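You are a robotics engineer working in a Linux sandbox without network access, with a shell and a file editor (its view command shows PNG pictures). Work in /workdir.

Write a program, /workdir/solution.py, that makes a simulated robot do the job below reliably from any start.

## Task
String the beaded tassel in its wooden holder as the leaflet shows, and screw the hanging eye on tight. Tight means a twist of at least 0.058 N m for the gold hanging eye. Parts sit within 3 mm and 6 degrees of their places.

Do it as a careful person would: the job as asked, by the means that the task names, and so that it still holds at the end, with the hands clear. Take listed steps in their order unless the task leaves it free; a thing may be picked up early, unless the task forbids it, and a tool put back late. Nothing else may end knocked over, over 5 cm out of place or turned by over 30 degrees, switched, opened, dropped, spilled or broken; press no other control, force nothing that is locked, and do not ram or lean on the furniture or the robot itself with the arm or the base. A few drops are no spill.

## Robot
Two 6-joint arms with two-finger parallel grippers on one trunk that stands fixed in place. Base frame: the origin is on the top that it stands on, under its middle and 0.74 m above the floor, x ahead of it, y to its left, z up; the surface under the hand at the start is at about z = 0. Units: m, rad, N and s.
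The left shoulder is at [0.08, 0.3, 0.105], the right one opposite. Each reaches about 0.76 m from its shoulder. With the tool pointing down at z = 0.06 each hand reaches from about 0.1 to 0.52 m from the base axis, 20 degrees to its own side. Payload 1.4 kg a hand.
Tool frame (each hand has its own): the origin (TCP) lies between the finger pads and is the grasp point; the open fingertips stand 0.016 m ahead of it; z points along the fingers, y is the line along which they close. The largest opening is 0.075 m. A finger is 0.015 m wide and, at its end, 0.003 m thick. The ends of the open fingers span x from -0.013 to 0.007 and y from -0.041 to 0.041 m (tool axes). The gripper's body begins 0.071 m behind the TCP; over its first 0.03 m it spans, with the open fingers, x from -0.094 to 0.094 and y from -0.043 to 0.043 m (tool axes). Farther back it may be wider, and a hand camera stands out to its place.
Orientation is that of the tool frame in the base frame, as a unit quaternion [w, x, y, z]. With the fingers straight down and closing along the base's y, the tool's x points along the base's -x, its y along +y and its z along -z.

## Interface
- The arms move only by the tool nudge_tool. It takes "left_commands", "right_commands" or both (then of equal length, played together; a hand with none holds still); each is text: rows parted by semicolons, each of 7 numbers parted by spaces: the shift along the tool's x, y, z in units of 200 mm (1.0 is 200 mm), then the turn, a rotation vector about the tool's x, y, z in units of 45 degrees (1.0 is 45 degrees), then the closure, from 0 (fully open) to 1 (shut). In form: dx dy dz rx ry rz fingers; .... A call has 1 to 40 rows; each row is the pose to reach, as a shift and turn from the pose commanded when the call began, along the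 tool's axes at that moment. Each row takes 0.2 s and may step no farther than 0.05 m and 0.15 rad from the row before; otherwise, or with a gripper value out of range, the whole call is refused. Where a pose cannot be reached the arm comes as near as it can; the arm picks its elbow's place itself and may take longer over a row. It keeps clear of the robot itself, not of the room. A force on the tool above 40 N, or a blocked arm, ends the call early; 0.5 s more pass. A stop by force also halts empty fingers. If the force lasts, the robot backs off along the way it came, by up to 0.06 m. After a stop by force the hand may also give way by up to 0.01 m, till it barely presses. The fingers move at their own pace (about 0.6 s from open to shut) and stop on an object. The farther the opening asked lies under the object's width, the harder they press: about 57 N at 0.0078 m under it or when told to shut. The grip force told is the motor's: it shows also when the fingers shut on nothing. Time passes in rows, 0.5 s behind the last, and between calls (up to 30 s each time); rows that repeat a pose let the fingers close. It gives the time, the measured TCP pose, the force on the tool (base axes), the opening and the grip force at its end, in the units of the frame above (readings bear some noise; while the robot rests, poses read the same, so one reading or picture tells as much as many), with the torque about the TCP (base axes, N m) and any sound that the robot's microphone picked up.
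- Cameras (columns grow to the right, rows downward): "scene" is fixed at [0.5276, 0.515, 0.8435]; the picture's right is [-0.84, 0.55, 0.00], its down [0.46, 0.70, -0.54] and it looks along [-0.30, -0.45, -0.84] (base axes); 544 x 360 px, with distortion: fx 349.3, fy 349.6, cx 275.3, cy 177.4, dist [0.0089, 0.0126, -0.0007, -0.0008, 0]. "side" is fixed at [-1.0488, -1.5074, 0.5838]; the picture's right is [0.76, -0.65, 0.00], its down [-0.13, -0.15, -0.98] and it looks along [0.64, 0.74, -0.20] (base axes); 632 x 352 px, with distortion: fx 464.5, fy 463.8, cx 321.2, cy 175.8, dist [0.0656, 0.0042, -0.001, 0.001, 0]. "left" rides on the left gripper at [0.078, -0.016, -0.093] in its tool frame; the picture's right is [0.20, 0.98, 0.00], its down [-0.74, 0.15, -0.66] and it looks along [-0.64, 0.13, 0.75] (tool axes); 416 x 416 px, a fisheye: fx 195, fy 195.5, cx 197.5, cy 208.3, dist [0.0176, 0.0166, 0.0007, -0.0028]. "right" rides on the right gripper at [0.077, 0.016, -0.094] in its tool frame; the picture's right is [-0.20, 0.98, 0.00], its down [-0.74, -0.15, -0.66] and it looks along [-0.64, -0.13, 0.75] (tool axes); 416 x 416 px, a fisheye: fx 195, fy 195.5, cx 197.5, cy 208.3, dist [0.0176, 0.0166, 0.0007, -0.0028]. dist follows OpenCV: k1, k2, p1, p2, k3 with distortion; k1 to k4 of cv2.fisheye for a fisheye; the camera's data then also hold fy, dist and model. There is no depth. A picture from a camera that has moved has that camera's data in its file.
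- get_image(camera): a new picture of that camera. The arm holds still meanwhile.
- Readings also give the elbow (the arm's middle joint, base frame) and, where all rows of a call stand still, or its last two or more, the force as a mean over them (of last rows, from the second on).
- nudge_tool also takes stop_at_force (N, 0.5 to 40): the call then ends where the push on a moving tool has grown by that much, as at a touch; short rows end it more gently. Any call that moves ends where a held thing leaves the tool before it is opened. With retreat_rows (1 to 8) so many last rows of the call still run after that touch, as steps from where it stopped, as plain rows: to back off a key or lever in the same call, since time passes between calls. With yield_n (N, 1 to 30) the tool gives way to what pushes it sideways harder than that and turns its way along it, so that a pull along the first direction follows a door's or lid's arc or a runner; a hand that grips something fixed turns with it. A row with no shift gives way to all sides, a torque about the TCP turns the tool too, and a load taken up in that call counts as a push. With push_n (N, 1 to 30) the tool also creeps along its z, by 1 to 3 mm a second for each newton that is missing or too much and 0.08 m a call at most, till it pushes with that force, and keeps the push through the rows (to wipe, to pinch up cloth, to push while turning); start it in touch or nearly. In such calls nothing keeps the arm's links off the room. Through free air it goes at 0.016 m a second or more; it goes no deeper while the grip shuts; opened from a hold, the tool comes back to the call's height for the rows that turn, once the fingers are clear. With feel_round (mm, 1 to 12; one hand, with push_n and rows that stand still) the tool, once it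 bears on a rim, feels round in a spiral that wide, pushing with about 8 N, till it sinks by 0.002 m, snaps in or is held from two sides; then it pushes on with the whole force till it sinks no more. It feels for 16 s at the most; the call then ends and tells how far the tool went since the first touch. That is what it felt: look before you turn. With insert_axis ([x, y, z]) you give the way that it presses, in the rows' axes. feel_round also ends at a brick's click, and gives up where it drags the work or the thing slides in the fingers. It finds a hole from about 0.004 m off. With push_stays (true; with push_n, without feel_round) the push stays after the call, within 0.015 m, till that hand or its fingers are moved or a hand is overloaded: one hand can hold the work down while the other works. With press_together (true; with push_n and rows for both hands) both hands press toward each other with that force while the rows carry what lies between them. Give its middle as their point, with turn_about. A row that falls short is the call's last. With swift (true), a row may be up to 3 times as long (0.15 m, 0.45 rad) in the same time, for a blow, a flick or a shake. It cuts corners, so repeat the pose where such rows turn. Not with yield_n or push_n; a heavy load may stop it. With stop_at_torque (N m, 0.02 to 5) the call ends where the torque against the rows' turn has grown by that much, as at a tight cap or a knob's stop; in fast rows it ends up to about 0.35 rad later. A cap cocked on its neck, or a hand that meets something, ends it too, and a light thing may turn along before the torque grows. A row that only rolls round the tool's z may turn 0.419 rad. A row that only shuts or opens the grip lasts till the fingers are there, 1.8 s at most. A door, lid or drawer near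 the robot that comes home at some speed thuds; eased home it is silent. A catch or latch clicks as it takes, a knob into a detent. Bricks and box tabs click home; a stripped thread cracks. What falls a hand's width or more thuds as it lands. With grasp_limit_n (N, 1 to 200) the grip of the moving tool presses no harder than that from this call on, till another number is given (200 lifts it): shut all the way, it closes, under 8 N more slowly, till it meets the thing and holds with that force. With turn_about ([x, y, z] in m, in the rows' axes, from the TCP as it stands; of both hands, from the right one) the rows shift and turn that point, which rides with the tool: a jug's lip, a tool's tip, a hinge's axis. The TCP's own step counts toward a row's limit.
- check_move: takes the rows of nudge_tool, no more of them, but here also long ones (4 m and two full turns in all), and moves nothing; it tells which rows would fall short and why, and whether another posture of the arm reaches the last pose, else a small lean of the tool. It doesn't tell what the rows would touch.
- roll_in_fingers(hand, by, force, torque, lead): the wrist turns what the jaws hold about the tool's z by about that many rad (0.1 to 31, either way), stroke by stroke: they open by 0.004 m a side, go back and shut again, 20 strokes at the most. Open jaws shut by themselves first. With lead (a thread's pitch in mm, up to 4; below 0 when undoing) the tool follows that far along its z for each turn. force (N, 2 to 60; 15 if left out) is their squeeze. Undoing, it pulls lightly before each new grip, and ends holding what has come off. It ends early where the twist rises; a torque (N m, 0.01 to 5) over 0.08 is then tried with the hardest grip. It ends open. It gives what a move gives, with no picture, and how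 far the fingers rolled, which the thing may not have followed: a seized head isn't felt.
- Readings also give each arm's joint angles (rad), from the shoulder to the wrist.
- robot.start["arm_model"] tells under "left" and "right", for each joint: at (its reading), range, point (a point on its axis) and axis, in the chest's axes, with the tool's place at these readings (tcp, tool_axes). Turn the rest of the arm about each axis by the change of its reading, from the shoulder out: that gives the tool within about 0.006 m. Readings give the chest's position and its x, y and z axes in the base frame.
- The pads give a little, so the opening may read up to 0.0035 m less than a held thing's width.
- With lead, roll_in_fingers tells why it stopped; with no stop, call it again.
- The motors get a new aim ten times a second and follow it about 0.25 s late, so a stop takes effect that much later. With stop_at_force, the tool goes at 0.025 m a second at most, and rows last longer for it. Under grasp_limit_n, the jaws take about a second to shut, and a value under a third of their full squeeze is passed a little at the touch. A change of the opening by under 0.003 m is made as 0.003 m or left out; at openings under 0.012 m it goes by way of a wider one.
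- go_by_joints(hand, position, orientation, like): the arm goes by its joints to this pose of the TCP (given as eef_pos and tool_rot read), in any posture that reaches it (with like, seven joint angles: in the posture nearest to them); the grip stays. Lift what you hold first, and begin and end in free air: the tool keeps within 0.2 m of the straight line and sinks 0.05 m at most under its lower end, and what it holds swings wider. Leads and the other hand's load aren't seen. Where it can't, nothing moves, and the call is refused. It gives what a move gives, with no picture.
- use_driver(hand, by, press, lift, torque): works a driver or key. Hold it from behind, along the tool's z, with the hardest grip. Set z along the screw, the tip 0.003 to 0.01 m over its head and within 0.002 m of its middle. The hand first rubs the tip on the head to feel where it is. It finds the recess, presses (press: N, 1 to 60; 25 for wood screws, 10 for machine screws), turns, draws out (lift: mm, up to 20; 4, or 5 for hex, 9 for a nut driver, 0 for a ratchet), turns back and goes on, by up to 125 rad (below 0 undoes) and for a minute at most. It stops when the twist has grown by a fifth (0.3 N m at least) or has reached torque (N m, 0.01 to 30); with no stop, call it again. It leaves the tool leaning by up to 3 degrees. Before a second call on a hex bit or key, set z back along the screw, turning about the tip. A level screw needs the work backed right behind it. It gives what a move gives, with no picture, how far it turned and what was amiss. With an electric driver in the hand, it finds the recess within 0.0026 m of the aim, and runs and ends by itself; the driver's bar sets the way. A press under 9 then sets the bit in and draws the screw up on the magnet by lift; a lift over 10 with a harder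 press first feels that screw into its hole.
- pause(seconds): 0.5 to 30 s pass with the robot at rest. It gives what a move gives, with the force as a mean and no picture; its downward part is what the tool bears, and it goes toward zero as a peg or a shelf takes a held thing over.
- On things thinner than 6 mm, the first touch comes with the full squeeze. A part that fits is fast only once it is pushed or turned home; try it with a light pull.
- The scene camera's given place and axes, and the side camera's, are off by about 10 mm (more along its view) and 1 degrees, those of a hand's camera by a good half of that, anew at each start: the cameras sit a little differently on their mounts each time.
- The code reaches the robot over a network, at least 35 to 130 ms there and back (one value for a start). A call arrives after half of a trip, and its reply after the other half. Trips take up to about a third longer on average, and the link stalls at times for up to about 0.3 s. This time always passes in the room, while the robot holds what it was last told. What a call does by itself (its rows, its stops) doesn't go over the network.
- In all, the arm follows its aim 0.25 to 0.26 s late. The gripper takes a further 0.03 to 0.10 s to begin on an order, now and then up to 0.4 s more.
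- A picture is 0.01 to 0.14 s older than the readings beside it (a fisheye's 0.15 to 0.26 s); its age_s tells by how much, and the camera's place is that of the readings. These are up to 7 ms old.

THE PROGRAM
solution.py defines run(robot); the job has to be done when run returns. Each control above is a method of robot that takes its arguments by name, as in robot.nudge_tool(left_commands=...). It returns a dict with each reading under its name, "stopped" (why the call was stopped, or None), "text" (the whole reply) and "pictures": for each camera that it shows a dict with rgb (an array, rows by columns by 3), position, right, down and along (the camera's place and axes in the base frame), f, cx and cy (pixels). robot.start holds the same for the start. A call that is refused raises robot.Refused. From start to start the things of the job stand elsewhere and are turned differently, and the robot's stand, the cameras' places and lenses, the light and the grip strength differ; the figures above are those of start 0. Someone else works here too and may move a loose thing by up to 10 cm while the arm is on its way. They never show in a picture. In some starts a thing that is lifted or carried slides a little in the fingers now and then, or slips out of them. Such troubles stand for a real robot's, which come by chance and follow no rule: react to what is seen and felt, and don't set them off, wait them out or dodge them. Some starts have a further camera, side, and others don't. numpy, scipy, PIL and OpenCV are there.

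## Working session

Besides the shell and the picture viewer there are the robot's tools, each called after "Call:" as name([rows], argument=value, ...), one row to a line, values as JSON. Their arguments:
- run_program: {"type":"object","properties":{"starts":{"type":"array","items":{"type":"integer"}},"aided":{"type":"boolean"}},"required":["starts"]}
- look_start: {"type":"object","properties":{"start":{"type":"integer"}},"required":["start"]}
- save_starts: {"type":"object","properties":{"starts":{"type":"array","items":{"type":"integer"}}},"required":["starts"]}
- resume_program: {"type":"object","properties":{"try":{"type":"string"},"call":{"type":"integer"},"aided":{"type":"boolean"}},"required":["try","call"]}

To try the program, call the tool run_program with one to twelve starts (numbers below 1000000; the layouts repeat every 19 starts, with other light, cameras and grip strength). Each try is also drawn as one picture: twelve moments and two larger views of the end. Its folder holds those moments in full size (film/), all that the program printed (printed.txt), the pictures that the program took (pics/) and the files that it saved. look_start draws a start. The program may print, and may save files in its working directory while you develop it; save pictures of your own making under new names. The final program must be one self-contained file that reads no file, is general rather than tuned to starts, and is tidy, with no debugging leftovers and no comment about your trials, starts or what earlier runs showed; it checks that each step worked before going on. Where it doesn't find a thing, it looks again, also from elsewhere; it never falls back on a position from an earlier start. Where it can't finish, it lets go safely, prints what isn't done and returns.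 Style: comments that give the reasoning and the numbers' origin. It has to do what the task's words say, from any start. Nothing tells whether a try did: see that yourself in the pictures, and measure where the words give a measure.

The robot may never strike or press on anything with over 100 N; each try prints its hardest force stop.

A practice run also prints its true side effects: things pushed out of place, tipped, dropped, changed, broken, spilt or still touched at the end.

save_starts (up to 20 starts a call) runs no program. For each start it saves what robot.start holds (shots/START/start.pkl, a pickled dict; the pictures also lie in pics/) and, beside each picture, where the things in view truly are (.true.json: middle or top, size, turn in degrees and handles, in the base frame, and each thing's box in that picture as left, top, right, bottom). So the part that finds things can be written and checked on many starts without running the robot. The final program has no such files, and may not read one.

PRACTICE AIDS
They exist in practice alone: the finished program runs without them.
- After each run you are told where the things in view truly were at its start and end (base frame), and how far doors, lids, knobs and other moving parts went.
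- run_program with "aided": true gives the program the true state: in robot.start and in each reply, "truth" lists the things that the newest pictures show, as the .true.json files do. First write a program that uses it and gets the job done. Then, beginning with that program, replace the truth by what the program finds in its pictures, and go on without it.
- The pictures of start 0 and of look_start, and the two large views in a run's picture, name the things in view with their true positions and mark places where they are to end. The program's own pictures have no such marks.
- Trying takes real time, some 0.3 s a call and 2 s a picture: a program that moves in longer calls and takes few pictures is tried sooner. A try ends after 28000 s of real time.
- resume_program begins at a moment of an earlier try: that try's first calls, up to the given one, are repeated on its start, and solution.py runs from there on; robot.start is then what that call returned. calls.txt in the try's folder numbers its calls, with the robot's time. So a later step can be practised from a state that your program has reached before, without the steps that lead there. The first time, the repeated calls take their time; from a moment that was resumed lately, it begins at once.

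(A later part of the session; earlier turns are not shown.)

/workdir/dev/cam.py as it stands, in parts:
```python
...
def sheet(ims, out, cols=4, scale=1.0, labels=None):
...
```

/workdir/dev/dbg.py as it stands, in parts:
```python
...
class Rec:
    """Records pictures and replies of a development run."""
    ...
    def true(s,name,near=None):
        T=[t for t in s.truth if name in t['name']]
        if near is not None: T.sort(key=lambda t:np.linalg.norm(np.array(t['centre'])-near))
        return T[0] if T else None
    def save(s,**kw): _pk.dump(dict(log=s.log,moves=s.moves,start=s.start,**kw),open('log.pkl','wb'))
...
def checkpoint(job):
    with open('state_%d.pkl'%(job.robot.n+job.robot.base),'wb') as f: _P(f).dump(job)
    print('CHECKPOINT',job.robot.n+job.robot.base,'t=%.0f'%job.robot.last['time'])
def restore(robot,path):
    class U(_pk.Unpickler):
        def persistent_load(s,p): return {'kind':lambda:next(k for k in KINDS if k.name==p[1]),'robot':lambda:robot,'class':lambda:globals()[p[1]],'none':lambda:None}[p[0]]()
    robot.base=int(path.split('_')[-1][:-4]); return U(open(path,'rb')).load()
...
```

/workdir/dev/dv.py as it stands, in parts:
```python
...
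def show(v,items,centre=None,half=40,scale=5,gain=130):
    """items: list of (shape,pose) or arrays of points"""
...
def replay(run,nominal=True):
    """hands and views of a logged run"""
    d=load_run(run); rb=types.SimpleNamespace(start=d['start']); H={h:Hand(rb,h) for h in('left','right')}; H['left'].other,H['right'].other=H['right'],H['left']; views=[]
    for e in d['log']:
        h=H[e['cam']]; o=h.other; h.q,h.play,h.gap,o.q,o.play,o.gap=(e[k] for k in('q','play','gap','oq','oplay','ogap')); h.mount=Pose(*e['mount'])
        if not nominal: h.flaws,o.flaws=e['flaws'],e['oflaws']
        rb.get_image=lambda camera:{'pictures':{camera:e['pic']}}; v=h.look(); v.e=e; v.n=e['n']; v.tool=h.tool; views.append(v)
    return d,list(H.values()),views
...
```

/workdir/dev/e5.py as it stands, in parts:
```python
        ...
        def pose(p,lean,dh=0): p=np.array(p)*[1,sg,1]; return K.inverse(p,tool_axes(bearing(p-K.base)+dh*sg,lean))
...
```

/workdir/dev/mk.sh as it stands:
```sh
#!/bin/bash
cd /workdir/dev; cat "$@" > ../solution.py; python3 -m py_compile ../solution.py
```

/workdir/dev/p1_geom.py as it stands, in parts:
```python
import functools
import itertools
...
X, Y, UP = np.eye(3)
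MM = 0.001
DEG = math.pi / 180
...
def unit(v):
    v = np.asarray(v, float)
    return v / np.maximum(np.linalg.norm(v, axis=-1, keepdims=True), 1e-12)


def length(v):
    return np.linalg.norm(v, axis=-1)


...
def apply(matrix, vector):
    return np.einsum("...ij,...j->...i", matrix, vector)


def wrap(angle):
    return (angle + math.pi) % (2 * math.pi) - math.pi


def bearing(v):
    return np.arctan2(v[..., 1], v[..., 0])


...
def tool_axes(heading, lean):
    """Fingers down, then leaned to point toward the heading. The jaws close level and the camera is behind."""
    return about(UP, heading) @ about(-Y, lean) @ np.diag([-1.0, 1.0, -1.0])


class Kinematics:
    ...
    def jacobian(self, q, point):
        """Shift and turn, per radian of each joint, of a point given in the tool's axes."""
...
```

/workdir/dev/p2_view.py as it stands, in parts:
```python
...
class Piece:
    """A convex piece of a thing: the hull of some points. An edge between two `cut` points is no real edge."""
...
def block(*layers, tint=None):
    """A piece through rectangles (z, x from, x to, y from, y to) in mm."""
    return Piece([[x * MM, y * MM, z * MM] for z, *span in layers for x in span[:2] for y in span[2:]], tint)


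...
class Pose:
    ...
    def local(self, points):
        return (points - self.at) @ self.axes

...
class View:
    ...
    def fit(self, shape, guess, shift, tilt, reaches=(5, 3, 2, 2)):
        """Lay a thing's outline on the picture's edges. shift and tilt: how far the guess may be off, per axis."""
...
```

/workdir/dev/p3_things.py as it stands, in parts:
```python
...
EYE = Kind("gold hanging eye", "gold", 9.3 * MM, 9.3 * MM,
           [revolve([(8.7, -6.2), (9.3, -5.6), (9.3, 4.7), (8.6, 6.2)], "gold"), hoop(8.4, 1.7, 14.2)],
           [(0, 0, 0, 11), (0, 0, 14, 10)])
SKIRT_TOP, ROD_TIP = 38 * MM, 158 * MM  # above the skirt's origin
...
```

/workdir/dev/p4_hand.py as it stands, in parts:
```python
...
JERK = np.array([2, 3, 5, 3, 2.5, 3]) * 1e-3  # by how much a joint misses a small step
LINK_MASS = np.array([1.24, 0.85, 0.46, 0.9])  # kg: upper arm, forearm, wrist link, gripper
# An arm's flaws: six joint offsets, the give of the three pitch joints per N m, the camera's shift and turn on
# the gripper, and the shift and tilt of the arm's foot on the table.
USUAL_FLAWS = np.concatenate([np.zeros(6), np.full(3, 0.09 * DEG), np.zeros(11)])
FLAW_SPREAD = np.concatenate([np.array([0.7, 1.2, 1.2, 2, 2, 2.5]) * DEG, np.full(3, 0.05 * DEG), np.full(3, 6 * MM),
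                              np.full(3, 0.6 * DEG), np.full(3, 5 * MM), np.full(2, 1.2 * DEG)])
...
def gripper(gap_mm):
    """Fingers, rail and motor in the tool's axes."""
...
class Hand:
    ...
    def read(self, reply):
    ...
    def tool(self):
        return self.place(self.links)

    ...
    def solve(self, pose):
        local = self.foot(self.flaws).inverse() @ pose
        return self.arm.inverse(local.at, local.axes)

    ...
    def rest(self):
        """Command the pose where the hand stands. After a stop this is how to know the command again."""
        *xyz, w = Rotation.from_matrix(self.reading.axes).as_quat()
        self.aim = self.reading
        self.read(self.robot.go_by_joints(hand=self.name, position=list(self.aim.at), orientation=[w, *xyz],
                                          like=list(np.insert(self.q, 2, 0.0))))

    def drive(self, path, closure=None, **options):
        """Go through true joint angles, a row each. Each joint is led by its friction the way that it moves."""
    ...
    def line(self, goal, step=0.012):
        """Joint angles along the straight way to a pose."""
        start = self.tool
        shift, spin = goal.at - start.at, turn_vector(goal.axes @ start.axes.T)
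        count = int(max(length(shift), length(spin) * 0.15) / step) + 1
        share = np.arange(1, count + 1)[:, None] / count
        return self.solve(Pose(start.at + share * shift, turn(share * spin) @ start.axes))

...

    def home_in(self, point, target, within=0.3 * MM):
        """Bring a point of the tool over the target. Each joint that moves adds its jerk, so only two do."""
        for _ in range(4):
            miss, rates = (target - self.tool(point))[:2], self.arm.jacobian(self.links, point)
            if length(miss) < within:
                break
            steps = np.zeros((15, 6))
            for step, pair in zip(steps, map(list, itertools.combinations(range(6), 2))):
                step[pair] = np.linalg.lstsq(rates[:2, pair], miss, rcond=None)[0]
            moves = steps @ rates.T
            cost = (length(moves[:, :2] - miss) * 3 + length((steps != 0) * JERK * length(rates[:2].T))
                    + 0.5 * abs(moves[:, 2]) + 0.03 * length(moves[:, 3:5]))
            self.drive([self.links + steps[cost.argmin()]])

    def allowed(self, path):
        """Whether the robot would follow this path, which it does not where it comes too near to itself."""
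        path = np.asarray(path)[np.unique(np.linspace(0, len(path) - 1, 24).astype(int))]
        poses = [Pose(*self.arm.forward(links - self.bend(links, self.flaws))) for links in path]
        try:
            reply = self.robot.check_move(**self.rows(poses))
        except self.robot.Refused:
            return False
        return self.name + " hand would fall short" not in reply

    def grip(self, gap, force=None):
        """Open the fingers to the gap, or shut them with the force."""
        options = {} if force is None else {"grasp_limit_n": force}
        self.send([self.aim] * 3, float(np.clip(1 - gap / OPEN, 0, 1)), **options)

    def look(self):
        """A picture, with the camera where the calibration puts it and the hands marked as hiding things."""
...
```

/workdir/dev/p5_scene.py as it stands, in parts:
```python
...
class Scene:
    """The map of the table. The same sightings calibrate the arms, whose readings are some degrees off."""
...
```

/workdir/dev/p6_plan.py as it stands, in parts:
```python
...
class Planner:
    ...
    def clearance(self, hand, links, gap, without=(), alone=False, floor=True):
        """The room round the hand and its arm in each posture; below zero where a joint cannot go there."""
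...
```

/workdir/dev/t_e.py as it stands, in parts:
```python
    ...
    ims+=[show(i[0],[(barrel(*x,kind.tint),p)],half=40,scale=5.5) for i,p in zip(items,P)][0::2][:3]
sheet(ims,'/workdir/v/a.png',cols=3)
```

Call:
resume_program(try="017_start0", call=440, aided=true)

```text
start 0: the program ran to its end; ended at 635 s after 75 calls; force stops 0; side effects: tassel eye is still touched; picture: runs/019_start0/film.png
truly, at the start (base frame, m): red tassel skirt middle [0.459, 0.392, 0.099], turned 91.0 degrees; gold bell cap middle [0.211, -0.203, 0.008], turned -31.0 degrees; red cord mould middle [0.362, -0.237, 0.012], turned 18.0 degrees; gold spacer ring middle [0.289, -0.17, 0.005], turned 154.0 degrees; green bead middle [0.315, -0.117, 0.011], turned 65.0 degrees; gold spacer ring middle [0.381, 0.145, 0.005], turned -40.0 degrees; white bead middle [0.269, 0.218, 0.009], turned -179.0 degrees; black bead middle [0.388, 0.2, 0.008], turned 169.0 degrees; gold hanging eye middle [0.21, 0.034, 0.009], turned 117.0 degrees; beaded tassel leaflet middle [0.624, 0.159, 0.133], turned -92.0 degrees
truly, at the end (base frame, m): red tassel skirt middle [0.314, 0.053, 0.108], turned -35.0 degrees; gold bell cap middle [0.315, 0.052, 0.095], turned -69.0 degrees; red cord mould middle [0.314, 0.053, 0.115], turned -6.0 degrees; gold spacer ring middle [0.314, 0.054, 0.131], turned 126.0 degrees; green bead middle [0.313, 0.054, 0.146], turned 16.0 degrees; gold spacer ring middle [0.313, 0.055, 0.161], turned -128.0 degrees; white bead middle [0.312, 0.056, 0.174], turned 104.0 degrees; black bead middle [0.312, 0.057, 0.191], turned 104.0 degrees; gold hanging eye middle [0.312, 0.058, 0.217], turned -62.0 degrees; beaded tassel leaflet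 middle [0.624, 0.159, 0.133], turned -92.0 degrees
 gap 33.7 [-0.4  -0.1  -4.75]
shut eye [0.319, 0.05, 0.218] 82.0 1 skirt [0.318, 0.05, 0.107] 30.0 1 rel 52 F [ 0.5 -0.6  0.1] T 0.02 gap 18.4 [-0.13 -0.23 -4.61]
turn eye [0.311, 0.058, 0.218] -20.0 3 skirt [0.314, 0.054, 0.108] 24.0 3 rel -44 F [ 1.4 -3.8 -1.9] T 0.03 gap 18.4 [-0.98  1.92 -0.47]
open eye [0.317, 0.049, 0.218] -20.0 0 skirt [0.317, 0.049, 0.107] 23.0 0 rel -43 F [ 1.2 -3.4 -1. ] T 0.03 gap 34.4 [-1.23  1.3   0.91]
back eye [0.317, 0.049, 0.218] -21.0 0 skirt [0.317, 0.049, 0.107] 23.0 0 rel -44 F [-1.4  1.2  0.7] T -0.05 gap 34.4 [ 0.21 -0.09 -2.19]
shut eye [0.32, 0.049, 0.218] -21.0 1 skirt [0.318, 0.049, 0.107] 23.0 1 rel -44 F [-0.6  0.8  0. ] T -0.01 gap 18.2 [ 0.82 -0.56 -2.21]
turn eye [0.311, 0.059, 0.218] -120.0 3 skirt [0.314, 0.054, 0.108] 9.0 3 rel -129 F [ 2.1 -3.4 -0.6] T 0.05 gap 18.4 [-0.1   2.91  2.01]
open eye [0.317, 0.049, 0.217] -120.0 0 skirt [0.317, 0.049, 0.107] 9.0 0 rel -129 F [ 1.2 -3.2 -1. ] T 0.04 gap 34.4 [-0.74  0.22  1.99]
back eye [0.317, 0.049, 0.217] -121.0 0 skirt [0.317, 0.049, 0.107] 9.0 0 rel -130 F [-1.1 -1.4 -0.3] T -0.06 gap 34.4 [ 0.78 -0.13  3.14]
shut eye [0.319, 0.049, 0.218] -121.0 1 skirt [0.318, 0.049, 0.107] 9.0 1 rel -130 F [-0.6 -1.2  0.7] T -0.01 gap 18.2 [0.13 0.25 2.11]
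turn eye [0.313, 0.058, 0.218] 139.0 3 skirt [0.315, 0.053, 0.108] -2.0 3 rel 141 F [ 1.5 -2.7  1.4] T 0.02 gap 18.2 [2.26 2.78 6.61]
open eye [0.317, 0.049, 0.217] 139.0 0 skirt [0.317, 0.049, 0.107] -2.0 0 rel 141 F [ 0.2 -0.9  0.3] T -0.02 gap 34.2 [ 1.87 -0.09  6.  ]
back eye [0.317, 0.049, 0.217] 139.0 0 skirt [0.317, 0.049, 0.107] -3.0 0 rel 142 F [ 0.  -0.8 -1.2] T -0.01 gap 34.2 [-0.13  0.03 -3.83]
shut eye [0.319, 0.049, 0.217] 139.0 1 skirt [0.318, 0.049, 0.107] -3.0 1 rel 142 F [0.5 0.1 0.5] T 0.0 gap 18.5 [-0.    0.02 -3.73]
turn eye [0.31, 0.059, 0.218] 41.0 3 skirt [0.314, 0.054, 0.108] -29.0 3 rel 70 F [ 1.4 -1.5  0.2] T 0.04 gap 18.6 [0.05 2.79 0.61]
open eye [0.317, 0.049, 0.217] 41.0 0 skirt [0.317, 0.049, 0.107] -29.0 0 rel 70 F [ 1.9 -1.9  0.2] T 0.04 gap 33.5 [-0.16  0.81  0.66]
back eye [0.317, 0.049, 0.217] 40.0 0 skirt [0.317, 0.049, 0.107] -29.0 0 rel 69 F [ 0.   0.7 -0.6] T 0.03 gap 33.5 [-0.27  0.09  0.67]
shut eye [0.319, 0.05, 0.217] 40.0 0 skirt [0.318, 0.049, 0.107] -29.0 0 rel 69 F [ 1.2  0.7 -0.4] T 0.0 gap 18.6 [-0.71  0.11  0.77]
turn eye [0.312, 0.059, 0.217] -61.0 3 skirt [0.314, 0.053, 0.108] -35.0 3 rel -26 F [ 1.3 -2.7 -0.2] T 0.03 gap 18.5 [0.97 2.69 5.41]
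CHECKPOINT 515 t=635
```

```bash
cd /workdir/dev; head -10 ../runs/019_start0/printed.txt; python3 - <<'E'
from dv import *
d,H,V=replay('019',nominal=False)
sheet([v.e['pic']['rgb'] for v in V]+[sorted(glob.glob('/workdir/runs/019_start0/film/*'))[-1]],'/workdir/v/a.png',cols=3,scale=1.)
for h in H: print(h.flaws/FLAW_SPREAD)
for v in V: print(v.q/DEG)
E
```

```text
turn eye [0.316, 0.05, 0.218] 157.0 0 skirt [0.316, 0.049, 0.107] 31.0 0 rel 126 F [2.2 1.8 0.2] T -0.04 gap 18.7 [-1.58 -0.77 -0.86]
turn eye [0.315, 0.051, 0.218] 131.0 0 skirt [0.315, 0.05, 0.107] 29.0 0 rel 102 F [-0.4 -2.8 -0.6] T 0.0 gap 18.7 [-0.35 -1.32 -0.06]
turn eye [0.315, 0.053, 0.218] 106.0 1 skirt [0.315, 0.051, 0.107] 28.0 1 rel 78 F [ 0.  -3.4 -0.4] T 0.03 gap 18.7 [ 1.49 -0.87  0.82]
turn eye [0.314, 0.056, 0.218] 82.0 2 skirt [0.315, 0.053, 0.107] 30.0 2 rel 52 F [ 1.8 -2.8  0.9] T 0.06 gap 18.7 [ 2.43 -0.1   4.  ]
lift eye [0.314, 0.056, 0.218] 82.0 2 skirt [0.315, 0.052, 0.108] 30.0 2 rel 52 F [ 0.4 -0.5 -2.2] T -0.05 gap 18.7 [ 2.22 -1.21  4.21]
down eye [0.315, 0.055, 0.218] 82.0 2 skirt [0.316, 0.052, 0.107] 30.0 2 rel 52 F [0.  1.7 3.3] T 0.02 gap 18.7 [ 3.54 -2.06  3.3 ]
open eye [0.316, 0.05, 0.218] 82.0 0 skirt [0.316, 0.049, 0.107] 30.0 0 rel 52 F [ 1.6 -2.1 -0.8] T 0.0 gap 33.7 [ 2.87 -4.35  1.81]
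back eye [0.317, 0.05, 0.218] 82.0 0 skirt [0.317, 0.05, 0.107] 30.0 0 rel 52 F [-1.4 -0.3  0.2] T 0.02 gap 33.7 [-0.4  -0.1  -4.75]
shut eye [0.319, 0.05, 0.218] 82.0 1 skirt [0.318, 0.05, 0.107] 30.0 1 rel 52 F [ 0.5 -0.6  0.1] T 0.02 gap 18.4 [-0.13 -0.23 -4.61]
turn eye [0.311, 0.058, 0.218] -20.0 3 skirt [0.314, 0.054, 0.108] 24.0 3 rel -44 F [ 1.4 -3.8 -1.9] T 0.03 gap 18.4 [-0.98  1.92 -0.47]
[ 0.71 -0.11 -0.26 -0.93  1.08 -0.08  1.77  1.84  2.26 -0.38  0.1   0.56  0.08 -0.51 -0.5  -1.11 -0.12  0.15  0.08 -0.58]
[-0.91  0.06  0.16  0.77 -0.67  2.08 -0.4   1.38  1.98 -1.3   0.07  0.54 -0.42  0.32 -0.45  1.1   0.12 -0.53 -0.13 -0.97]
[ 77.28  23.21  79.19  60.2  172.62  68.39]
[ 36.82  -3.26 122.58 -15.42  38.87 -16.4 ]
```

View /workdir/v/a.png

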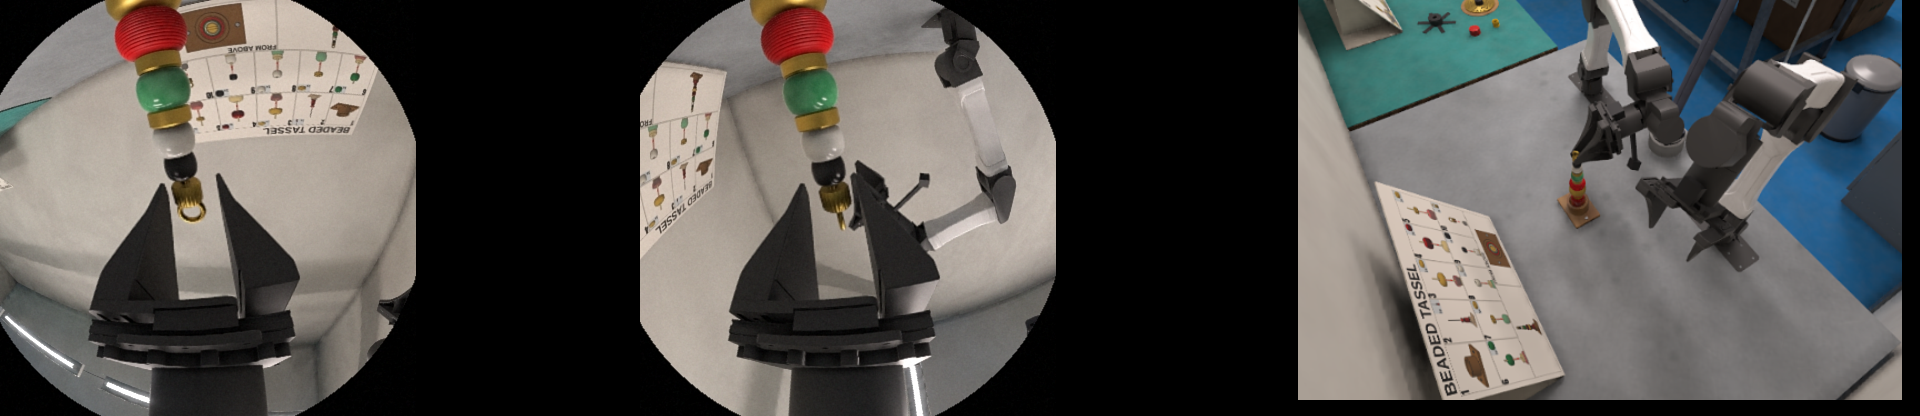

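```bash
cd /workdir/dev; python3 - <<'E'
s=open('p4_hand.py').read()
a=s.index("    def home_in("); b=s.index("    def allowed(")
s=s[:a]+'''    def home_in(self, point, target, within=0.4 * MM, height=0.15):
        """Bring a point of the tool to the target; `height` is how much z counts. Each joint that moves adds its
        jerk, so as few as will do are moved."""
        weights = np.array([1, 1, height, 0.01, 0.01, 0.002])
        for _ in range(4):
            miss = np.append(target - self.tool(point), np.zeros(3)) * weights
            if length(miss) < within:
                break
            rates = weights[:, None] * self.arm.jacobian(self.links, point) * FEW_JOINTS[:, None]
            steps = np.linalg.pinv(rates) @ miss
            cost = 3 * length(apply(rates, steps) - miss) + length((rates * JERK).reshape(len(rates), -1))
            self.drive([self.links + steps[cost.argmin()]])

'''+s[b:]
s=s.replace('''LINK_MASS =''','''FEW_JOINTS = np.array([moved for moved in itertools.product((0, 1), repeat=6) if 0 < sum(moved) < 4])
LINK_MASS =''')
s=s.replace('''        self.read(self.robot.go_by_joints(hand=self.name, position=list(self.aim.at), orientation=[w, *xyz],
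                                          like=list(np.insert(self.q, 2, 0.0))))
''','''        with contextlib.suppress(self.robot.Refused):  # close to the other arm it declines even this
            self.read(self.robot.go_by_joints(hand=self.name, position=list(self.aim.at), orientation=[w, *xyz],
                                              like=list(np.insert(self.q, 2, 0.0))))
''')
s=s.replace("np.full(3, 0.09 * DEG)","np.full(3, 0.14 * DEG)")
open('p4_hand.py','w').write(s)
s=open('p1_geom.py').read().replace("import functools","import contextlib\nimport functools"); open('p1_geom.py','w').write(s)
E
cat > ex.py <<'E'
def state(robot,hand,tag,extra=''):
    robot.get_image(camera='scene'); e,s,b=robot.true('eye'),robot.true('skirt'),robot.true('black')
    print(tag,'eye',e['centre'],e['yaw'],e['tilt'],'sk',s['centre'][2],s['yaw'],'rel',round(wrap((e['yaw']-s['yaw'])*DEG)/DEG),'F',hand.force,'T',hand.torque[2],'gap %.1f'%(hand.gap/MM),extra)
def stack_shape(job):
    sh=[]; z=SKIRT_TOP
    for k in job.strung:
        sh+=[Piece(p.points+(z+k.height)*UP,p.tint) for p in k.shape]; z+=2*k.height
    return sh
def see_stack(job,hand,guess,eye_z=None):
    v=hand.look(); top=job.top; sh=[Piece(p.points-top*UP,p.tint) for p in stack_shape(job)]
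    f=v.fit(sh,guess,6*MM,2*DEG,(16,10,6,3,2,2))
    b=v.fit(EYE.shape[:1],Pose(f.pose([0,0,8.5*MM]),f.pose.axes),np.array([.5,.5,2])*MM,.5*DEG,(4,3,2))
    return f,f.pose.local(b.pose.at)[2]-6.2*MM,b
E
cat > e9.py <<'E'
def run(robot):
    robot=Rec(robot); job=restore(robot,'/workdir/runs/019_start0/state_515.pkl')
    try:
        hand=[h for h in job.hands if h.load][0]; hand.load=None; hand.extra_lead*=0
        hand.grip(36*MM)
        lean=65*DEG; point=np.array([.5,0,11])*MM; b=bearing(job.skirt.at-hand.arm.base)
        yaws=b+np.array([-55,0,55])*DEG; tops=np.tile(job.skirt([0,0,job.top]),(3,1)); gap=3*MM
        def poses(y):
            y=np.atleast_1d(y); c=np.vander(y,3)@np.polyfit(yaws,tops,2)+(gap+6.2*MM)*UP; ax=tool_axes(y,lean); return Pose(c-ax@point,ax)
        def one(k): p=poses(yaws[k]); return Pose(p.at[0],p.axes[0])
        def arc(a,b): return hand.solve(poses(np.linspace(yaws[a],yaws[b],8*abs(a-b)+1)[1:]))
        hand.drive(hand.line(one(0)))
        for k in range(3):
            if k: hand.drive(arc(k-1,k))
            f,g,_=see_stack(job,hand,Pose(tops[k])); tops[k]=f.pose.at; print(k,f.pose.at/MM,f.pose.axes[:2,2]/DEG,f.support,f.seen,g/MM)
        for n in range(16):
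            hand.home_in(0*UP,one(2).at,1*MM,1); hand.grip(0,15)
            hand.drive(arc(2,0)); state(robot,hand,'turn',(hand.tool.at-one(0).at)/MM)
            hand.grip(36*MM); hand.drive(arc(0,2))
            f,g,bb=see_stack(job,hand,Pose(tops[2])); print('    ',f.pose.at/MM,'gap %.2f'%(g/MM),'%.2f'%bb.support); gap=np.clip(g,0,4*MM)
            job.ex=dict(tops=tops,gap=gap); checkpoint(job)
    finally: robot.save()
E
./mk.sh p[1-7]_*.py dbg.py ex.py e9.py
```

```text
(no output)
```

Call:
resume_program(try="019_start0", call=515, aided=true)

```text
start 0: the program ran to its end; ended at 887 s after 148 calls; force stops 0; side effects: none; picture: runs/020_start0/film.png
truly, at the start (base frame, m): red tassel skirt middle [0.459, 0.392, 0.099], turned 91.0 degrees; gold bell cap middle [0.211, -0.203, 0.008], turned -31.0 degrees; red cord mould middle [0.362, -0.237, 0.012], turned 18.0 degrees; gold spacer ring middle [0.289, -0.17, 0.005], turned 154.0 degrees; green bead middle [0.315, -0.117, 0.011], turned 65.0 degrees; gold spacer ring middle [0.381, 0.145, 0.005], turned -40.0 degrees; white bead middle [0.269, 0.218, 0.009], turned -179.0 degrees; black bead middle [0.388, 0.2, 0.008], turned 169.0 degrees; gold hanging eye middle [0.21, 0.034, 0.009], turned 117.0 degrees; beaded tassel leaflet middle [0.624, 0.159, 0.133], turned -92.0 degrees
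truly, at the end (base frame, m): red tassel skirt middle [0.316, 0.05, 0.107], turned -51.0 degrees; gold bell cap middle [0.316, 0.05, 0.094], turned -88.0 degrees; red cord mould middle [0.316, 0.05, 0.114], turned -24.0 degrees; gold spacer ring middle [0.316, 0.05, 0.13], turned 108.0 degrees; green bead middle [0.316, 0.05, 0.145], turned -2.0 degrees; gold spacer ring middle [0.316, 0.05, 0.16], turned -146.0 degrees; white bead middle [0.316, 0.05, 0.174], turned 85.0 degrees; black bead middle [0.316, 0.05, 0.19], turned 114.0 degrees; gold hanging eye middle [0.316, 0.05, 0.214], turned -23.0 degrees; beaded tassel leaflet middle [0.624, 0.159, 0.133], turned -92.0 degrees
74
turn eye [0.318, 0.048, 0.217] -35.0 1 sk 0.107 -115.0 rel 80 F [ 1.4 -2.6 -1.7] T 0.04 gap 18.2 [-0.08  1.81  0.46]
     [312.06  55.86 199.71] gap 5.23 0.62
CHECKPOINT 547 t=688
turn eye [0.318, 0.049, 0.216] -144.0 1 sk 0.107 -128.0 rel -16 F [ 0.  -3.6  0. ] T 0.05 gap 18.2 [0.2  2.26 0.87]
     [313.88  57.68 200.03] gap 5.01 0.65
CHECKPOINT 556 t=703
turn eye [0.319, 0.049, 0.216] 106.0 1 sk 0.107 -140.0 rel -114 F [ 0.3 -2.4  0.5] T 0.05 gap 18.2 [1.16 2.29 1.29]
     [312.08  56.76 199.75] gap 4.62 0.87
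CHECKPOINT 566 t=720
turn eye [0.32, 0.049, 0.216] -5.0 1 sk 0.107 -157.0 rel 152 F [ 1.4 -2.7 -0.1] T 0.03 gap 18.4 [1.57 2.88 1.5 ]
     [313.13  57.54 200.82] gap 4.64 0.70
CHECKPOINT 574 t=734
turn eye [0.318, 0.051, 0.216] -116.0 1 sk 0.107 -179.0 rel 63 F [-0.6 -3.7 -0.9] T 0.02 gap 18.2 [-0.49  4.43 -1.14]
     [313.04  56.21 199.85] gap 4.30 0.77
CHECKPOINT 584 t=750
turn eye [0.317, 0.049, 0.216] 134.0 0 sk 0.107 164.0 rel -30 F [ 0.1 -2.3 -1.8] T 0.05 gap 18.5 [-0.23  2.75  0.69]
     [312.79  57.31 199.03] gap 3.88 0.78
CHECKPOINT 594 t=766
turn eye [0.32, 0.051, 0.216] 26.0 1 sk 0.107 137.0 rel -111 F [ 0.6 -3.1 -0.1] T 0.03 gap 18.2 [-0.48  3.87  0.37]
     [311.9   56.1  199.39] gap 3.88 0.74
CHECKPOINT 604 t=783
turn eye [0.317, 0.049, 0.215] -83.0 0 sk 0.107 117.0 rel 160 F [ 1.  -2.8  0.1] T 0.07 gap 18.6 [0.4  2.21 1.09]
     [313.91  55.94 199.93] gap 3.40 0.89
CHECKPOINT 611 t=796
turn eye [0.318, 0.05, 0.215] 165.0 1 sk 0.107 60.0 rel 105 F [ 0.8 -3.1 -2.7] T 0.05 gap 18.2 [ 0.31  2.62 -2.95]
     [313.87  54.6  200.2 ] gap 3.36 0.75
CHECKPOINT 619 t=811
turn eye [0.318, 0.048, 0.215] 56.0 1 sk 0.107 18.0 rel 38 F [ 0.3 -3.4  0.2] T 0.03 gap 18.4 [ 0.06  1.29 -1.27]
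     [314.16  54.63 200.28] gap 2.59 0.77
CHECKPOINT 629 t=827
turn eye [0.318, 0.049, 0.215] -54.0 1 sk 0.107 -8.0 rel -46 F [ 1.2 -2.1  1.7] T 0.05 gap 18.2 [0.47 2.94 0.78]
     [314.01  53.58 200.79] gap 1.79 0.92
CHECKPOINT 638 t=842
turn eye [0.317, 0.05, 0.215] -163.0 0 sk 0.107 -22.0 rel -141 F [ 0.8 -3.   0.6] T 0.08 gap 18.1 [-0.09  3.57  1.99]
     [313.94  53.7  199.77] gap 2.16 0.70
CHECKPOINT 647 t=857
turn eye [0.319, 0.048, 0.215] 88.0 1 sk 0.107 -37.0 rel 125 F [ 0.2 -3.8 -0.2] T -0.01 gap 18.8 [-0.12  1.37  0.67]
     [313.97  54.99 201.31] gap 1.93 0.81
CHECKPOINT 657 t=874
turn eye [0.32, 0.05, 0.214] -22.0 1 sk 0.107 -51.0 rel 29 F [-0.1 -2.2  0.4] T 0.05 gap 18.2 [0.59 3.65 0.54]
     [314.16  54.24 201.21] gap 1.99 0.69
CHECKPOINT 663 t=887
```

```bash
cd /workdir/dev; head -30 ../runs/020_start0/printed.txt
```

```text
0 [321.16  48.3  199.92] [ 1.11 -0.77] 0.8398058252427184 1.0 4.903935430525979
1 [320.74  54.4  197.67] [2.16 1.76] 0.8058252427184466 1.0 5.608211319951033
2 [314.72  54.41 199.67] [-0.48  2.46] 0.735 0.9345794392523364 1.6799068971922355
turn eye [0.319, 0.05, 0.217] -172.0 1 sk 0.107 -60.0 rel -112 F [ 0.6 -4.  -0.9] T 0.01 gap 18.4 [ 0.98  2.88 -1.19]
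     [313.19  56.26 198.96] gap 1.46 0.43
CHECKPOINT 530 t=658
turn eye [0.32, 0.05, 0.217] 76.0 1 sk 0.107 -93.0 rel 169 F [-0.1 -3.3 -0.4] T 0.06 gap 18.2 [-0.21  3.41 -0.11]
     [312.54  55.82 199.75] gap 0.41 0.47
CHECKPOINT 540 t=674
turn eye [0.318, 0.048, 0.217] -35.0 1 sk 0.107 -115.0 rel 80 F [ 1.4 -2.6 -1.7] T 0.04 gap 18.2 [-0.08  1.81  0.46]
     [312.06  55.86 199.71] gap 5.23 0.62
CHECKPOINT 547 t=688
turn eye [0.318, 0.049, 0.216] -144.0 1 sk 0.107 -128.0 rel -16 F [ 0.  -3.6  0. ] T 0.05 gap 18.2 [0.2  2.26 0.87]
     [313.88  57.68 200.03] gap 5.01 0.65
CHECKPOINT 556 t=703
turn eye [0.319, 0.049, 0.216] 106.0 1 sk 0.107 -140.0 rel -114 F [ 0.3 -2.4  0.5] T 0.05 gap 18.2 [1.16 2.29 1.29]
     [312.08  56.76 199.75] gap 4.62 0.87
CHECKPOINT 566 t=720
turn eye [0.32, 0.049, 0.216] -5.0 1 sk 0.107 -157.0 rel 152 F [ 1.4 -2.7 -0.1] T 0.03 gap 18.4 [1.57 2.88 1.5 ]
     [313.13  57.54 200.82] gap 4.64 0.70
CHECKPOINT 574 t=734
turn eye [0.318, 0.051, 0.216] -116.0 1 sk 0.107 -179.0 rel 63 F [-0.6 -3.7 -0.9] T 0.02 gap 18.2 [-0.49  4.43 -1.14]
     [313.04  56.21 199.85] gap 4.30 0.77
CHECKPOINT 584 t=750
turn eye [0.317, 0.049, 0.216] 134.0 0 sk 0.107 164.0 rel -30 F [ 0.1 -2.3 -1.8] T 0.05 gap 18.5 [-0.23  2.75  0.69]
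     [312.79  57.31 199.03] gap 3.88 0.78
CHECKPOINT 594 t=766
turn eye [0.32, 0.051, 0.216] 26.0 1 sk 0.107 137.0 rel -111 F [ 0.6 -3.1 -0.1] T 0.03 gap 18.2 [-0.48  3.87  0.37]
     [311.9   56.1  199.39] gap 3.88 0.74
CHECKPOINT 604 t=783
```

```bash
cd /workdir/dev; cat >> ex.py <<'E'
class Sw:
    def __init__(s,job,hand,lean=65*DEG,point=np.array([.5,0,11])*MM):
        s.hand=hand; s.lean=lean; s.point=point; s.b=bearing(job.skirt.at-hand.arm.base); s.yaws=s.b+np.array([-55,0,55])*DEG; s.tops=job.ex['tops']; s.gap=0; s.dz=0
    def poses(s,y):
        y=s.b+np.atleast_1d(y)*DEG; c=np.vander(y,3)@np.polyfit(s.yaws,s.tops,2)+(s.gap+6.2*MM+s.dz)*UP; ax=tool_axes(y,s.lean); return Pose(c-ax@s.point,ax)
    def one(s,y): p=s.poses(y); return Pose(p.at[0],p.axes[0])
    def arc(s,a,b,step=7): return s.hand.solve(s.poses(np.linspace(a,b,int(abs(a-b)/step)+2)[1:]))
E
cat > e9.py <<'E'
def run(robot):
    robot=Rec(robot); job=restore(robot,'/workdir/runs/020_start0/state_663.pkl')
    try:
        hand=job.hands[1]; S=Sw(job,hand)
        for n in range(6):
            hand.home_in(0*UP,S.one(55).at,1*MM,1); hand.grip(0,15)
            for a,b in ((55,20),(20,-20),(-20,-55)):
                hand.drive(S.arc(a,b)); state(robot,hand,'turn',(hand.tool.at-S.one(b).at)/MM)
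            hand.grip(36*MM); hand.drive(S.arc(-55,55)); hand.look()
            checkpoint(job)
    finally: robot.save()
E
./mk.sh p[1-7]_*.py dbg.py ex.py e9.py
```

```text
(no output)
```

Call:
resume_program(try="020_start0", call=663, aided=true)

```text
start 0: the program ran to its end; ended at 992 s after 78 calls; force stops 0; side effects: none; picture: runs/021_start0/film.png
truly, at the start (base frame, m): red tassel skirt middle [0.459, 0.392, 0.099], turned 91.0 degrees; gold bell cap middle [0.211, -0.203, 0.008], turned -31.0 degrees; red cord mould middle [0.362, -0.237, 0.012], turned 18.0 degrees; gold spacer ring middle [0.289, -0.17, 0.005], turned 154.0 degrees; green bead middle [0.315, -0.117, 0.011], turned 65.0 degrees; gold spacer ring middle [0.381, 0.145, 0.005], turned -40.0 degrees; white bead middle [0.269, 0.218, 0.009], turned -179.0 degrees; black bead middle [0.388, 0.2, 0.008], turned 169.0 degrees; gold hanging eye middle [0.21, 0.034, 0.009], turned 117.0 degrees; beaded tassel leaflet middle [0.624, 0.159, 0.133], turned -92.0 degrees
truly, at the end (base frame, m): red tassel skirt middle [0.317, 0.049, 0.107], turned -155.0 degrees; gold bell cap middle [0.316, 0.049, 0.094], turned 169.0 degrees; red cord mould middle [0.316, 0.049, 0.114], turned -128.0 degrees; gold spacer ring middle [0.316, 0.049, 0.13], turned 5.0 degrees; green bead middle [0.316, 0.049, 0.145], turned -106.0 degrees; gold spacer ring middle [0.316, 0.049, 0.16], turned 110.0 degrees; white bead middle [0.316, 0.049, 0.174], turned -18.0 degrees; black bead middle [0.316, 0.049, 0.19], turned 9.0 degrees; gold hanging eye middle [0.317, 0.049, 0.214], turned 36.0 degrees; beaded tassel leaflet middle [0.624, 0.159, 0.133], turned -92.0 degrees
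turn eye [0.318, 0.049, 0.214] -58.0 1 sk 0.107 -57.0 rel -1 F [2.5 0.5 1.6] T 0.06 gap 18.4 [-0.68 -1.5   1.17]
turn eye [0.318, 0.052, 0.214] -97.0 1 sk 0.107 -65.0 rel -32 F [-0.7 -2.7 -0.2] T 0.05 gap 18.4 [-0.87  2.27  1.87]
turn eye [0.318, 0.049, 0.214] -132.0 1 sk 0.107 -68.0 rel -64 F [ 0.  -2.8  0. ] T 0.06 gap 18.4 [0.5  2.28 1.94]
CHECKPOINT 676 t=904
turn eye [0.319, 0.051, 0.214] -168.0 1 sk 0.107 -78.0 rel -90 F [1.8 1.3 1.4] T 0.06 gap 18.1 [-0.13  0.07 -0.1 ]
turn eye [0.319, 0.051, 0.214] 153.0 1 sk 0.107 -87.0 rel -120 F [-0.5 -1.8 -0.1] T 0.05 gap 18.1 [-0.22  0.72 -0.13]
turn eye [0.319, 0.049, 0.214] 118.0 1 sk 0.107 -101.0 rel -141 F [ 0.  -3.  -0.4] T 0.03 gap 18.1 [0.3  1.96 0.73]
CHECKPOINT 690 t=922
turn eye [0.318, 0.047, 0.214] 82.0 0 sk 0.107 -123.0 rel -155 F [2.1 1.8 0.4] T 0.08 gap 18.2 [-1.03 -1.88 -0.21]
turn eye [0.317, 0.049, 0.214] 43.0 0 sk 0.107 -161.0 rel -156 F [-0.9 -1.9  0.1] T 0.04 gap 18.2 [-1.49 -0.1   0.26]
turn eye [0.317, 0.049, 0.214] 8.0 0 sk 0.107 164.0 rel -156 F [ 0.8 -3.3 -0.3] T 0.09 gap 18.2 [-0.1   2.82  0.46]
CHECKPOINT 704 t=941
turn eye [0.319, 0.048, 0.214] -28.0 1 sk 0.107 135.0 rel -163 F [2.4 0.5 1.9] T 0.04 gap 18.4 [-0.16 -0.79  1.74]
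turn eye [0.318, 0.049, 0.214] -68.0 0 sk 0.107 99.0 rel -167 F [-0.3 -1.  -0.5] T 0.01 gap 18.4 [0.06 0.55 1.48]
turn eye [0.316, 0.049, 0.214] -103.0 0 sk 0.107 64.0 rel -167 F [ 0.4 -3.  -0.3] T 0.02 gap 18.4 [0.51 2.32 2.31]
CHECKPOINT 716 t=958
turn eye [0.317, 0.052, 0.214] -139.0 1 sk 0.107 29.0 rel -168 F [1.9 1.1 1.5] T 0.03 gap 18.2 [-1.9   1.32 -0.66]
turn eye [0.319, 0.051, 0.214] -178.0 1 sk 0.107 -9.0 rel -169 F [-0.5 -2.3 -1.2] T 0.05 gap 18.2 [-0.82  1.2  -0.63]
turn eye [0.319, 0.049, 0.214] 147.0 1 sk 0.107 -44.0 rel -169 F [ 1.7 -2.9 -0.5] T 0.06 gap 18.2 [0.68 1.65 0.03]
CHECKPOINT 730 t=976
turn eye [0.319, 0.048, 0.214] 110.0 0 sk 0.107 -81.0 rel -169 F [2.1 0.9 1.2] T 0.06 gap 18.4 [-0.14 -1.69 -0.92]
turn eye [0.317, 0.05, 0.214] 71.0 0 sk 0.107 -120.0 rel -169 F [-1.  -2.9 -2.1] T 0.01 gap 18.4 [-1.61  0.95 -0.9 ]
turn eye [0.317, 0.049, 0.214] 36.0 0 sk 0.107 -154.0 rel -170 F [ 0.4 -3.6 -2.3] T 0.0 gap 18.4 [-0.11  2.05 -0.49]
CHECKPOINT 741 t=992
```

```bash
cd /workdir/dev; cat > e9.py <<'E'
def run(robot):
    robot=Rec(robot); job=restore(robot,'/workdir/runs/021_start0/state_741.pkl')
    try:
        hand=job.hands[1]; S=Sw(job,hand,lean=45*DEG)
        hand.drive(hand.line(S.one(50)))
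        for dz in (0,-8,-16,-28,-45):
            S.dz=0; hand.home_in(0*UP,S.one(50).at,1*MM,1); hand.grip(0,25); S.dz=dz*MM; keep=hand.extra_lead.copy()
            hand.drive(hand.line(S.one(50),.004)); state(robot,hand,'press %d'%dz,(hand.tool.at-S.one(50).at)/MM)
            for a,b in ((50,15),(15,-20)):
                hand.drive(S.arc(a,b)); state(robot,hand,'turn',(hand.tool.at-S.one(b).at)/MM); hand.extra_lead=keep.copy()
            S.dz=0; hand.drive(hand.line(S.one(-20),.004)); hand.extra_lead=keep.copy()
            hand.grip(36*MM); hand.drive(S.arc(-20,50))
        state(robot,hand,'end')
    finally: robot.save()
E
./mk.sh p[1-7]_*.py dbg.py ex.py e9.py
```

```text
(no output)
```

Call:
resume_program(try="021_start0", call=741, aided=true)

```text
start 0: the program ran to its end; ended at 1082 s after 67 calls; force stops 0; side effects: none; picture: runs/022_start0/film.png
truly, at the start (base frame, m): red tassel skirt middle [0.459, 0.392, 0.099], turned 91.0 degrees; gold bell cap middle [0.211, -0.203, 0.008], turned -31.0 degrees; red cord mould middle [0.362, -0.237, 0.012], turned 18.0 degrees; gold spacer ring middle [0.289, -0.17, 0.005], turned 154.0 degrees; green bead middle [0.315, -0.117, 0.011], turned 65.0 degrees; gold spacer ring middle [0.381, 0.145, 0.005], turned -40.0 degrees; white bead middle [0.269, 0.218, 0.009], turned -179.0 degrees; black bead middle [0.388, 0.2, 0.008], turned 169.0 degrees; gold hanging eye middle [0.21, 0.034, 0.009], turned 117.0 degrees; beaded tassel leaflet middle [0.624, 0.159, 0.133], turned -92.0 degrees
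truly, at the end (base frame, m): red tassel skirt middle [0.316, 0.05, 0.107], turned -69.0 degrees; gold bell cap middle [0.316, 0.049, 0.094], turned -106.0 degrees; red cord mould middle [0.316, 0.049, 0.114], turned -43.0 degrees; gold spacer ring middle [0.316, 0.049, 0.13], turned 90.0 degrees; green bead middle [0.316, 0.049, 0.145], turned -21.0 degrees; gold spacer ring middle [0.316, 0.049, 0.16], turned -165.0 degrees; white bead middle [0.316, 0.049, 0.174], turned 66.0 degrees; black bead middle [0.316, 0.049, 0.19], turned 94.0 degrees; gold hanging eye middle [0.316, 0.05, 0.214], turned 48.0 degrees; beaded tassel leaflet middle [0.624, 0.159, 0.133], turned -92.0 degrees
press 0 eye [0.319, 0.05, 0.214] 36.0 1 sk 0.107 -155.0 rel -169 F [3.1 1.6 3.2] T 0.0 gap 18.0 [2.3  1.88 1.48]
turn eye [0.32, 0.05, 0.214] 1.0 1 sk 0.107 170.0 rel -169 F [2.4 2.1 2.9] T 0.05 gap 18.0 [1.   1.92 2.17]
turn eye [0.319, 0.049, 0.214] -34.0 1 sk 0.107 138.0 rel -172 F [-0.6 -2.6 -0.9] T 0.07 gap 18.0 [1.51 1.16 2.35]
press -8 eye [0.315, 0.05, 0.214] -34.0 0 sk 0.107 139.0 rel -173 F [2.4 0.4 3.8] T -0.02 gap 18.2 [-2.33  0.27  6.83]
turn eye [0.318, 0.052, 0.214] -69.0 1 sk 0.107 115.0 rel 176 F [0.3 1.  1.7] T 0.07 gap 18.2 [-1.18  0.41  6.57]
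turn eye [0.322, 0.052, 0.214] -104.0 2 sk 0.107 80.0 rel 176 F [-0.1 -2.6  0.8] T 0.03 gap 18.2 [2.13 2.39 7.56]
press -16 eye [0.314, 0.054, 0.214] -105.0 1 sk 0.107 80.0 rel 175 F [3.2 0.9 6.5] T 0.01 gap 18.0 [-2.13  3.9  15.03]
turn eye [0.319, 0.055, 0.214] -140.0 2 sk 0.107 49.0 rel 171 F [1.3 0.1 3.8] T 0.09 gap 18.0 [ 0.52  4.53 15.52]
turn eye [0.327, 0.054, 0.214] -175.0 3 sk 0.108 18.0 rel 167 F [ 0.7 -2.5  0.4] T 0.03 gap 18.0 [ 7.7   5.11 16.01]
press -28 eye [0.315, 0.052, 0.214] -177.0 1 sk 0.107 14.0 rel 169 F [2.  0.3 8.3] T 0.05 gap 18.2 [-1.93  2.79 27.1 ]
turn eye [0.322, 0.059, 0.214] 147.0 3 sk 0.108 -4.0 rel 151 F [ 1.  -1.3  6.3] T 0.14 gap 18.2 [ 2.27  8.61 28.09]
turn eye [0.331, 0.054, 0.214] 111.0 4 sk 0.108 -33.0 rel 144 F [-1.  -1.1  0.3] T -0.03 gap 18.2 [11.1   4.95 28.97]
press -45 eye [0.311, 0.063, 0.214] 106.0 4 sk 0.108 -39.0 rel 145 F [0.9 1.4 2.1] T -0.02 gap 18.5 [-4.96 12.62 44.01]
turn eye [0.324, 0.068, 0.214] 79.0 6 sk 0.108 -62.0 rel 141 F [-0.3  0.   2.2] T 0.0 gap 18.2 [ 5.01 18.08 44.12]
turn eye [0.334, 0.064, 0.214] 49.0 6 sk 0.108 -66.0 rel 115 F [-1.6 -1.9  0.8] T -0.02 gap 18.2 [13.74 14.54 42.84]
end eye [0.316, 0.05, 0.214] 48.0 0 sk 0.107 -69.0 rel 117 F [-3.3 -1.9 -2.8] T -0.06 gap 36.1
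```

```bash
cd /workdir/dev; cat > t_f.py <<'E'
from dv import *
d,H,V=replay('014',nominal=False)
for h in H: h.flaws=USUAL_FLAWS.copy()
sc=Scene(H); pl=Planner(sc)
for xy in ((.26,.16),(.34,.16),(.318,.049),(.34,0),(.26,-.06),(.34,-.06)):
    sc.leaflet=Piece(Pose(np.array([xy[0]+.19,xy[1],0]))(block((0,0,190,-215,215),(265,70,190,-215,215)).points))
    for h in H:
        out=[]
        for lean,z in ((62,60),(65,62),(68,66),(72,72),(76,78),(80,82)):
            at=np.array([*xy,z*MM])
            hd=np.arange(-180,180,2)*DEG; b=bearing(at-h.arm.base); ax=tool_axes(hd+b,np.full(len(hd),lean*DEG))
            L=h.solve(Pose(at-apply(ax,np.array([0,0,12])*MM),ax)); room=pl.clearance(h,L,.05,alone=True,floor=False); ok=room>.0
            out.append('%d:%s'%(lean,'%d..%d(%d) %.0f'%(hd[ok].min()/DEG,hd[ok].max()/DEG,ok.sum()*2,room.max()/MM) if ok.any() else '-'))
        print(xy,h.name[0],'r=%.2f'%length((at-h.arm.base)[:2]),' '.join(out))
E
python3 t_f.py; python3 - <<'E'
from dv import *
d,H,V=replay('016',nominal=False)
v=V[-1]; R=H[1]; t=v.blockers[1][0]
sph=lambda c,r:[Piece(np.array(c)*MM+r*MM*unit(np.random.default_rng(0).normal(size=(300,3))),'black')]
ims=[show(v,[(gripper(19),t),(sph((88,18*R.arm.side,-100),20),t),t(R.mount.at)],centre=t([.02,0,-.06]),half=85,scale=4.5)]
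v=V[-2]; L=H[0]; t=v.blockers[1][0]
ims+=[show(v,[(gripper(75),t),(sph((88,18*L.arm.side,-100),20),t),t(L.mount.at)],centre=t([.0,0,-.06]),half=85,scale=4.5)]
print(R.arm.side,R.mount.at,L.arm.side,L.mount.at)
sheet(ims,'/workdir/v/a.png')
E
```

```text
(0.26, 0.16) l r=0.24 62:-68..68(138) 15 65:-66..66(134) 10 68:-62..62(126) 6 72:-58..58(84) 3 76:- 80:-
(0.26, 0.16) r r=0.50 62:-76..76(154) 15 65:-76..76(154) 10 68:-76..76(154) 6 72:-74..74(150) 3 76:- 80:-
(0.34, 0.16) l r=0.31 62:-76..76(154) 15 65:-74..74(150) 10 68:-72..72(146) 6 72:-68..68(138) 3 76:- 80:-
(0.34, 0.16) r r=0.54 62:-70..70(142) 15 65:-70..70(142) 10 68:-70..70(142) 6 72:-70..70(142) 3 76:- 80:-
(0.318, 0.049) l r=0.36 62:-80..80(162) 15 65:-78..78(158) 10 68:-76..76(154) 6 72:-72..72(146) 3 76:- 80:-
(0.318, 0.049) r r=0.43 62:-80..80(162) 15 65:-80..80(162) 10 68:-78..78(158) 6 72:-76..76(154) 3 76:- 80:-
(0.34, 0) l r=0.41 62:-82..82(166) 15 65:-80..80(162) 10 68:-78..78(158) 6 72:-76..76(154) 3 76:- 80:-
(0.34, 0) r r=0.41 62:-82..82(166) 15 65:-80..80(162) 10 68:-78..78(158) 6 72:-76..76(154) 3 76:- 80:-
(0.26, -0.06) l r=0.41 62:-82..82(166) 15 65:-80..80(162) 10 68:-78..78(158) 6 72:-76..76(154) 3 76:- 80:-
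(0.26, -0.06) r r=0.31 62:-76..76(154) 15 65:-74..74(150) 10 68:-72..72(146) 6 72:-68..68(138) 3 76:- 80:-
(0.34, -0.06) l r=0.46 62:-80..80(162) 15 65:-78..78(158) 10 68:-78..78(158) 6 72:-76..76(154) 3 76:- 80:-
(0.34, -0.06) r r=0.37 62:-80..80(162) 15 65:-78..78(158) 10 68:-76..76(154) 6 72:-72..72(146) 3 76:- 80:-
1.0 [ 0.08  0.02 -0.09] -1.0 [ 0.08 -0.02 -0.09]
```

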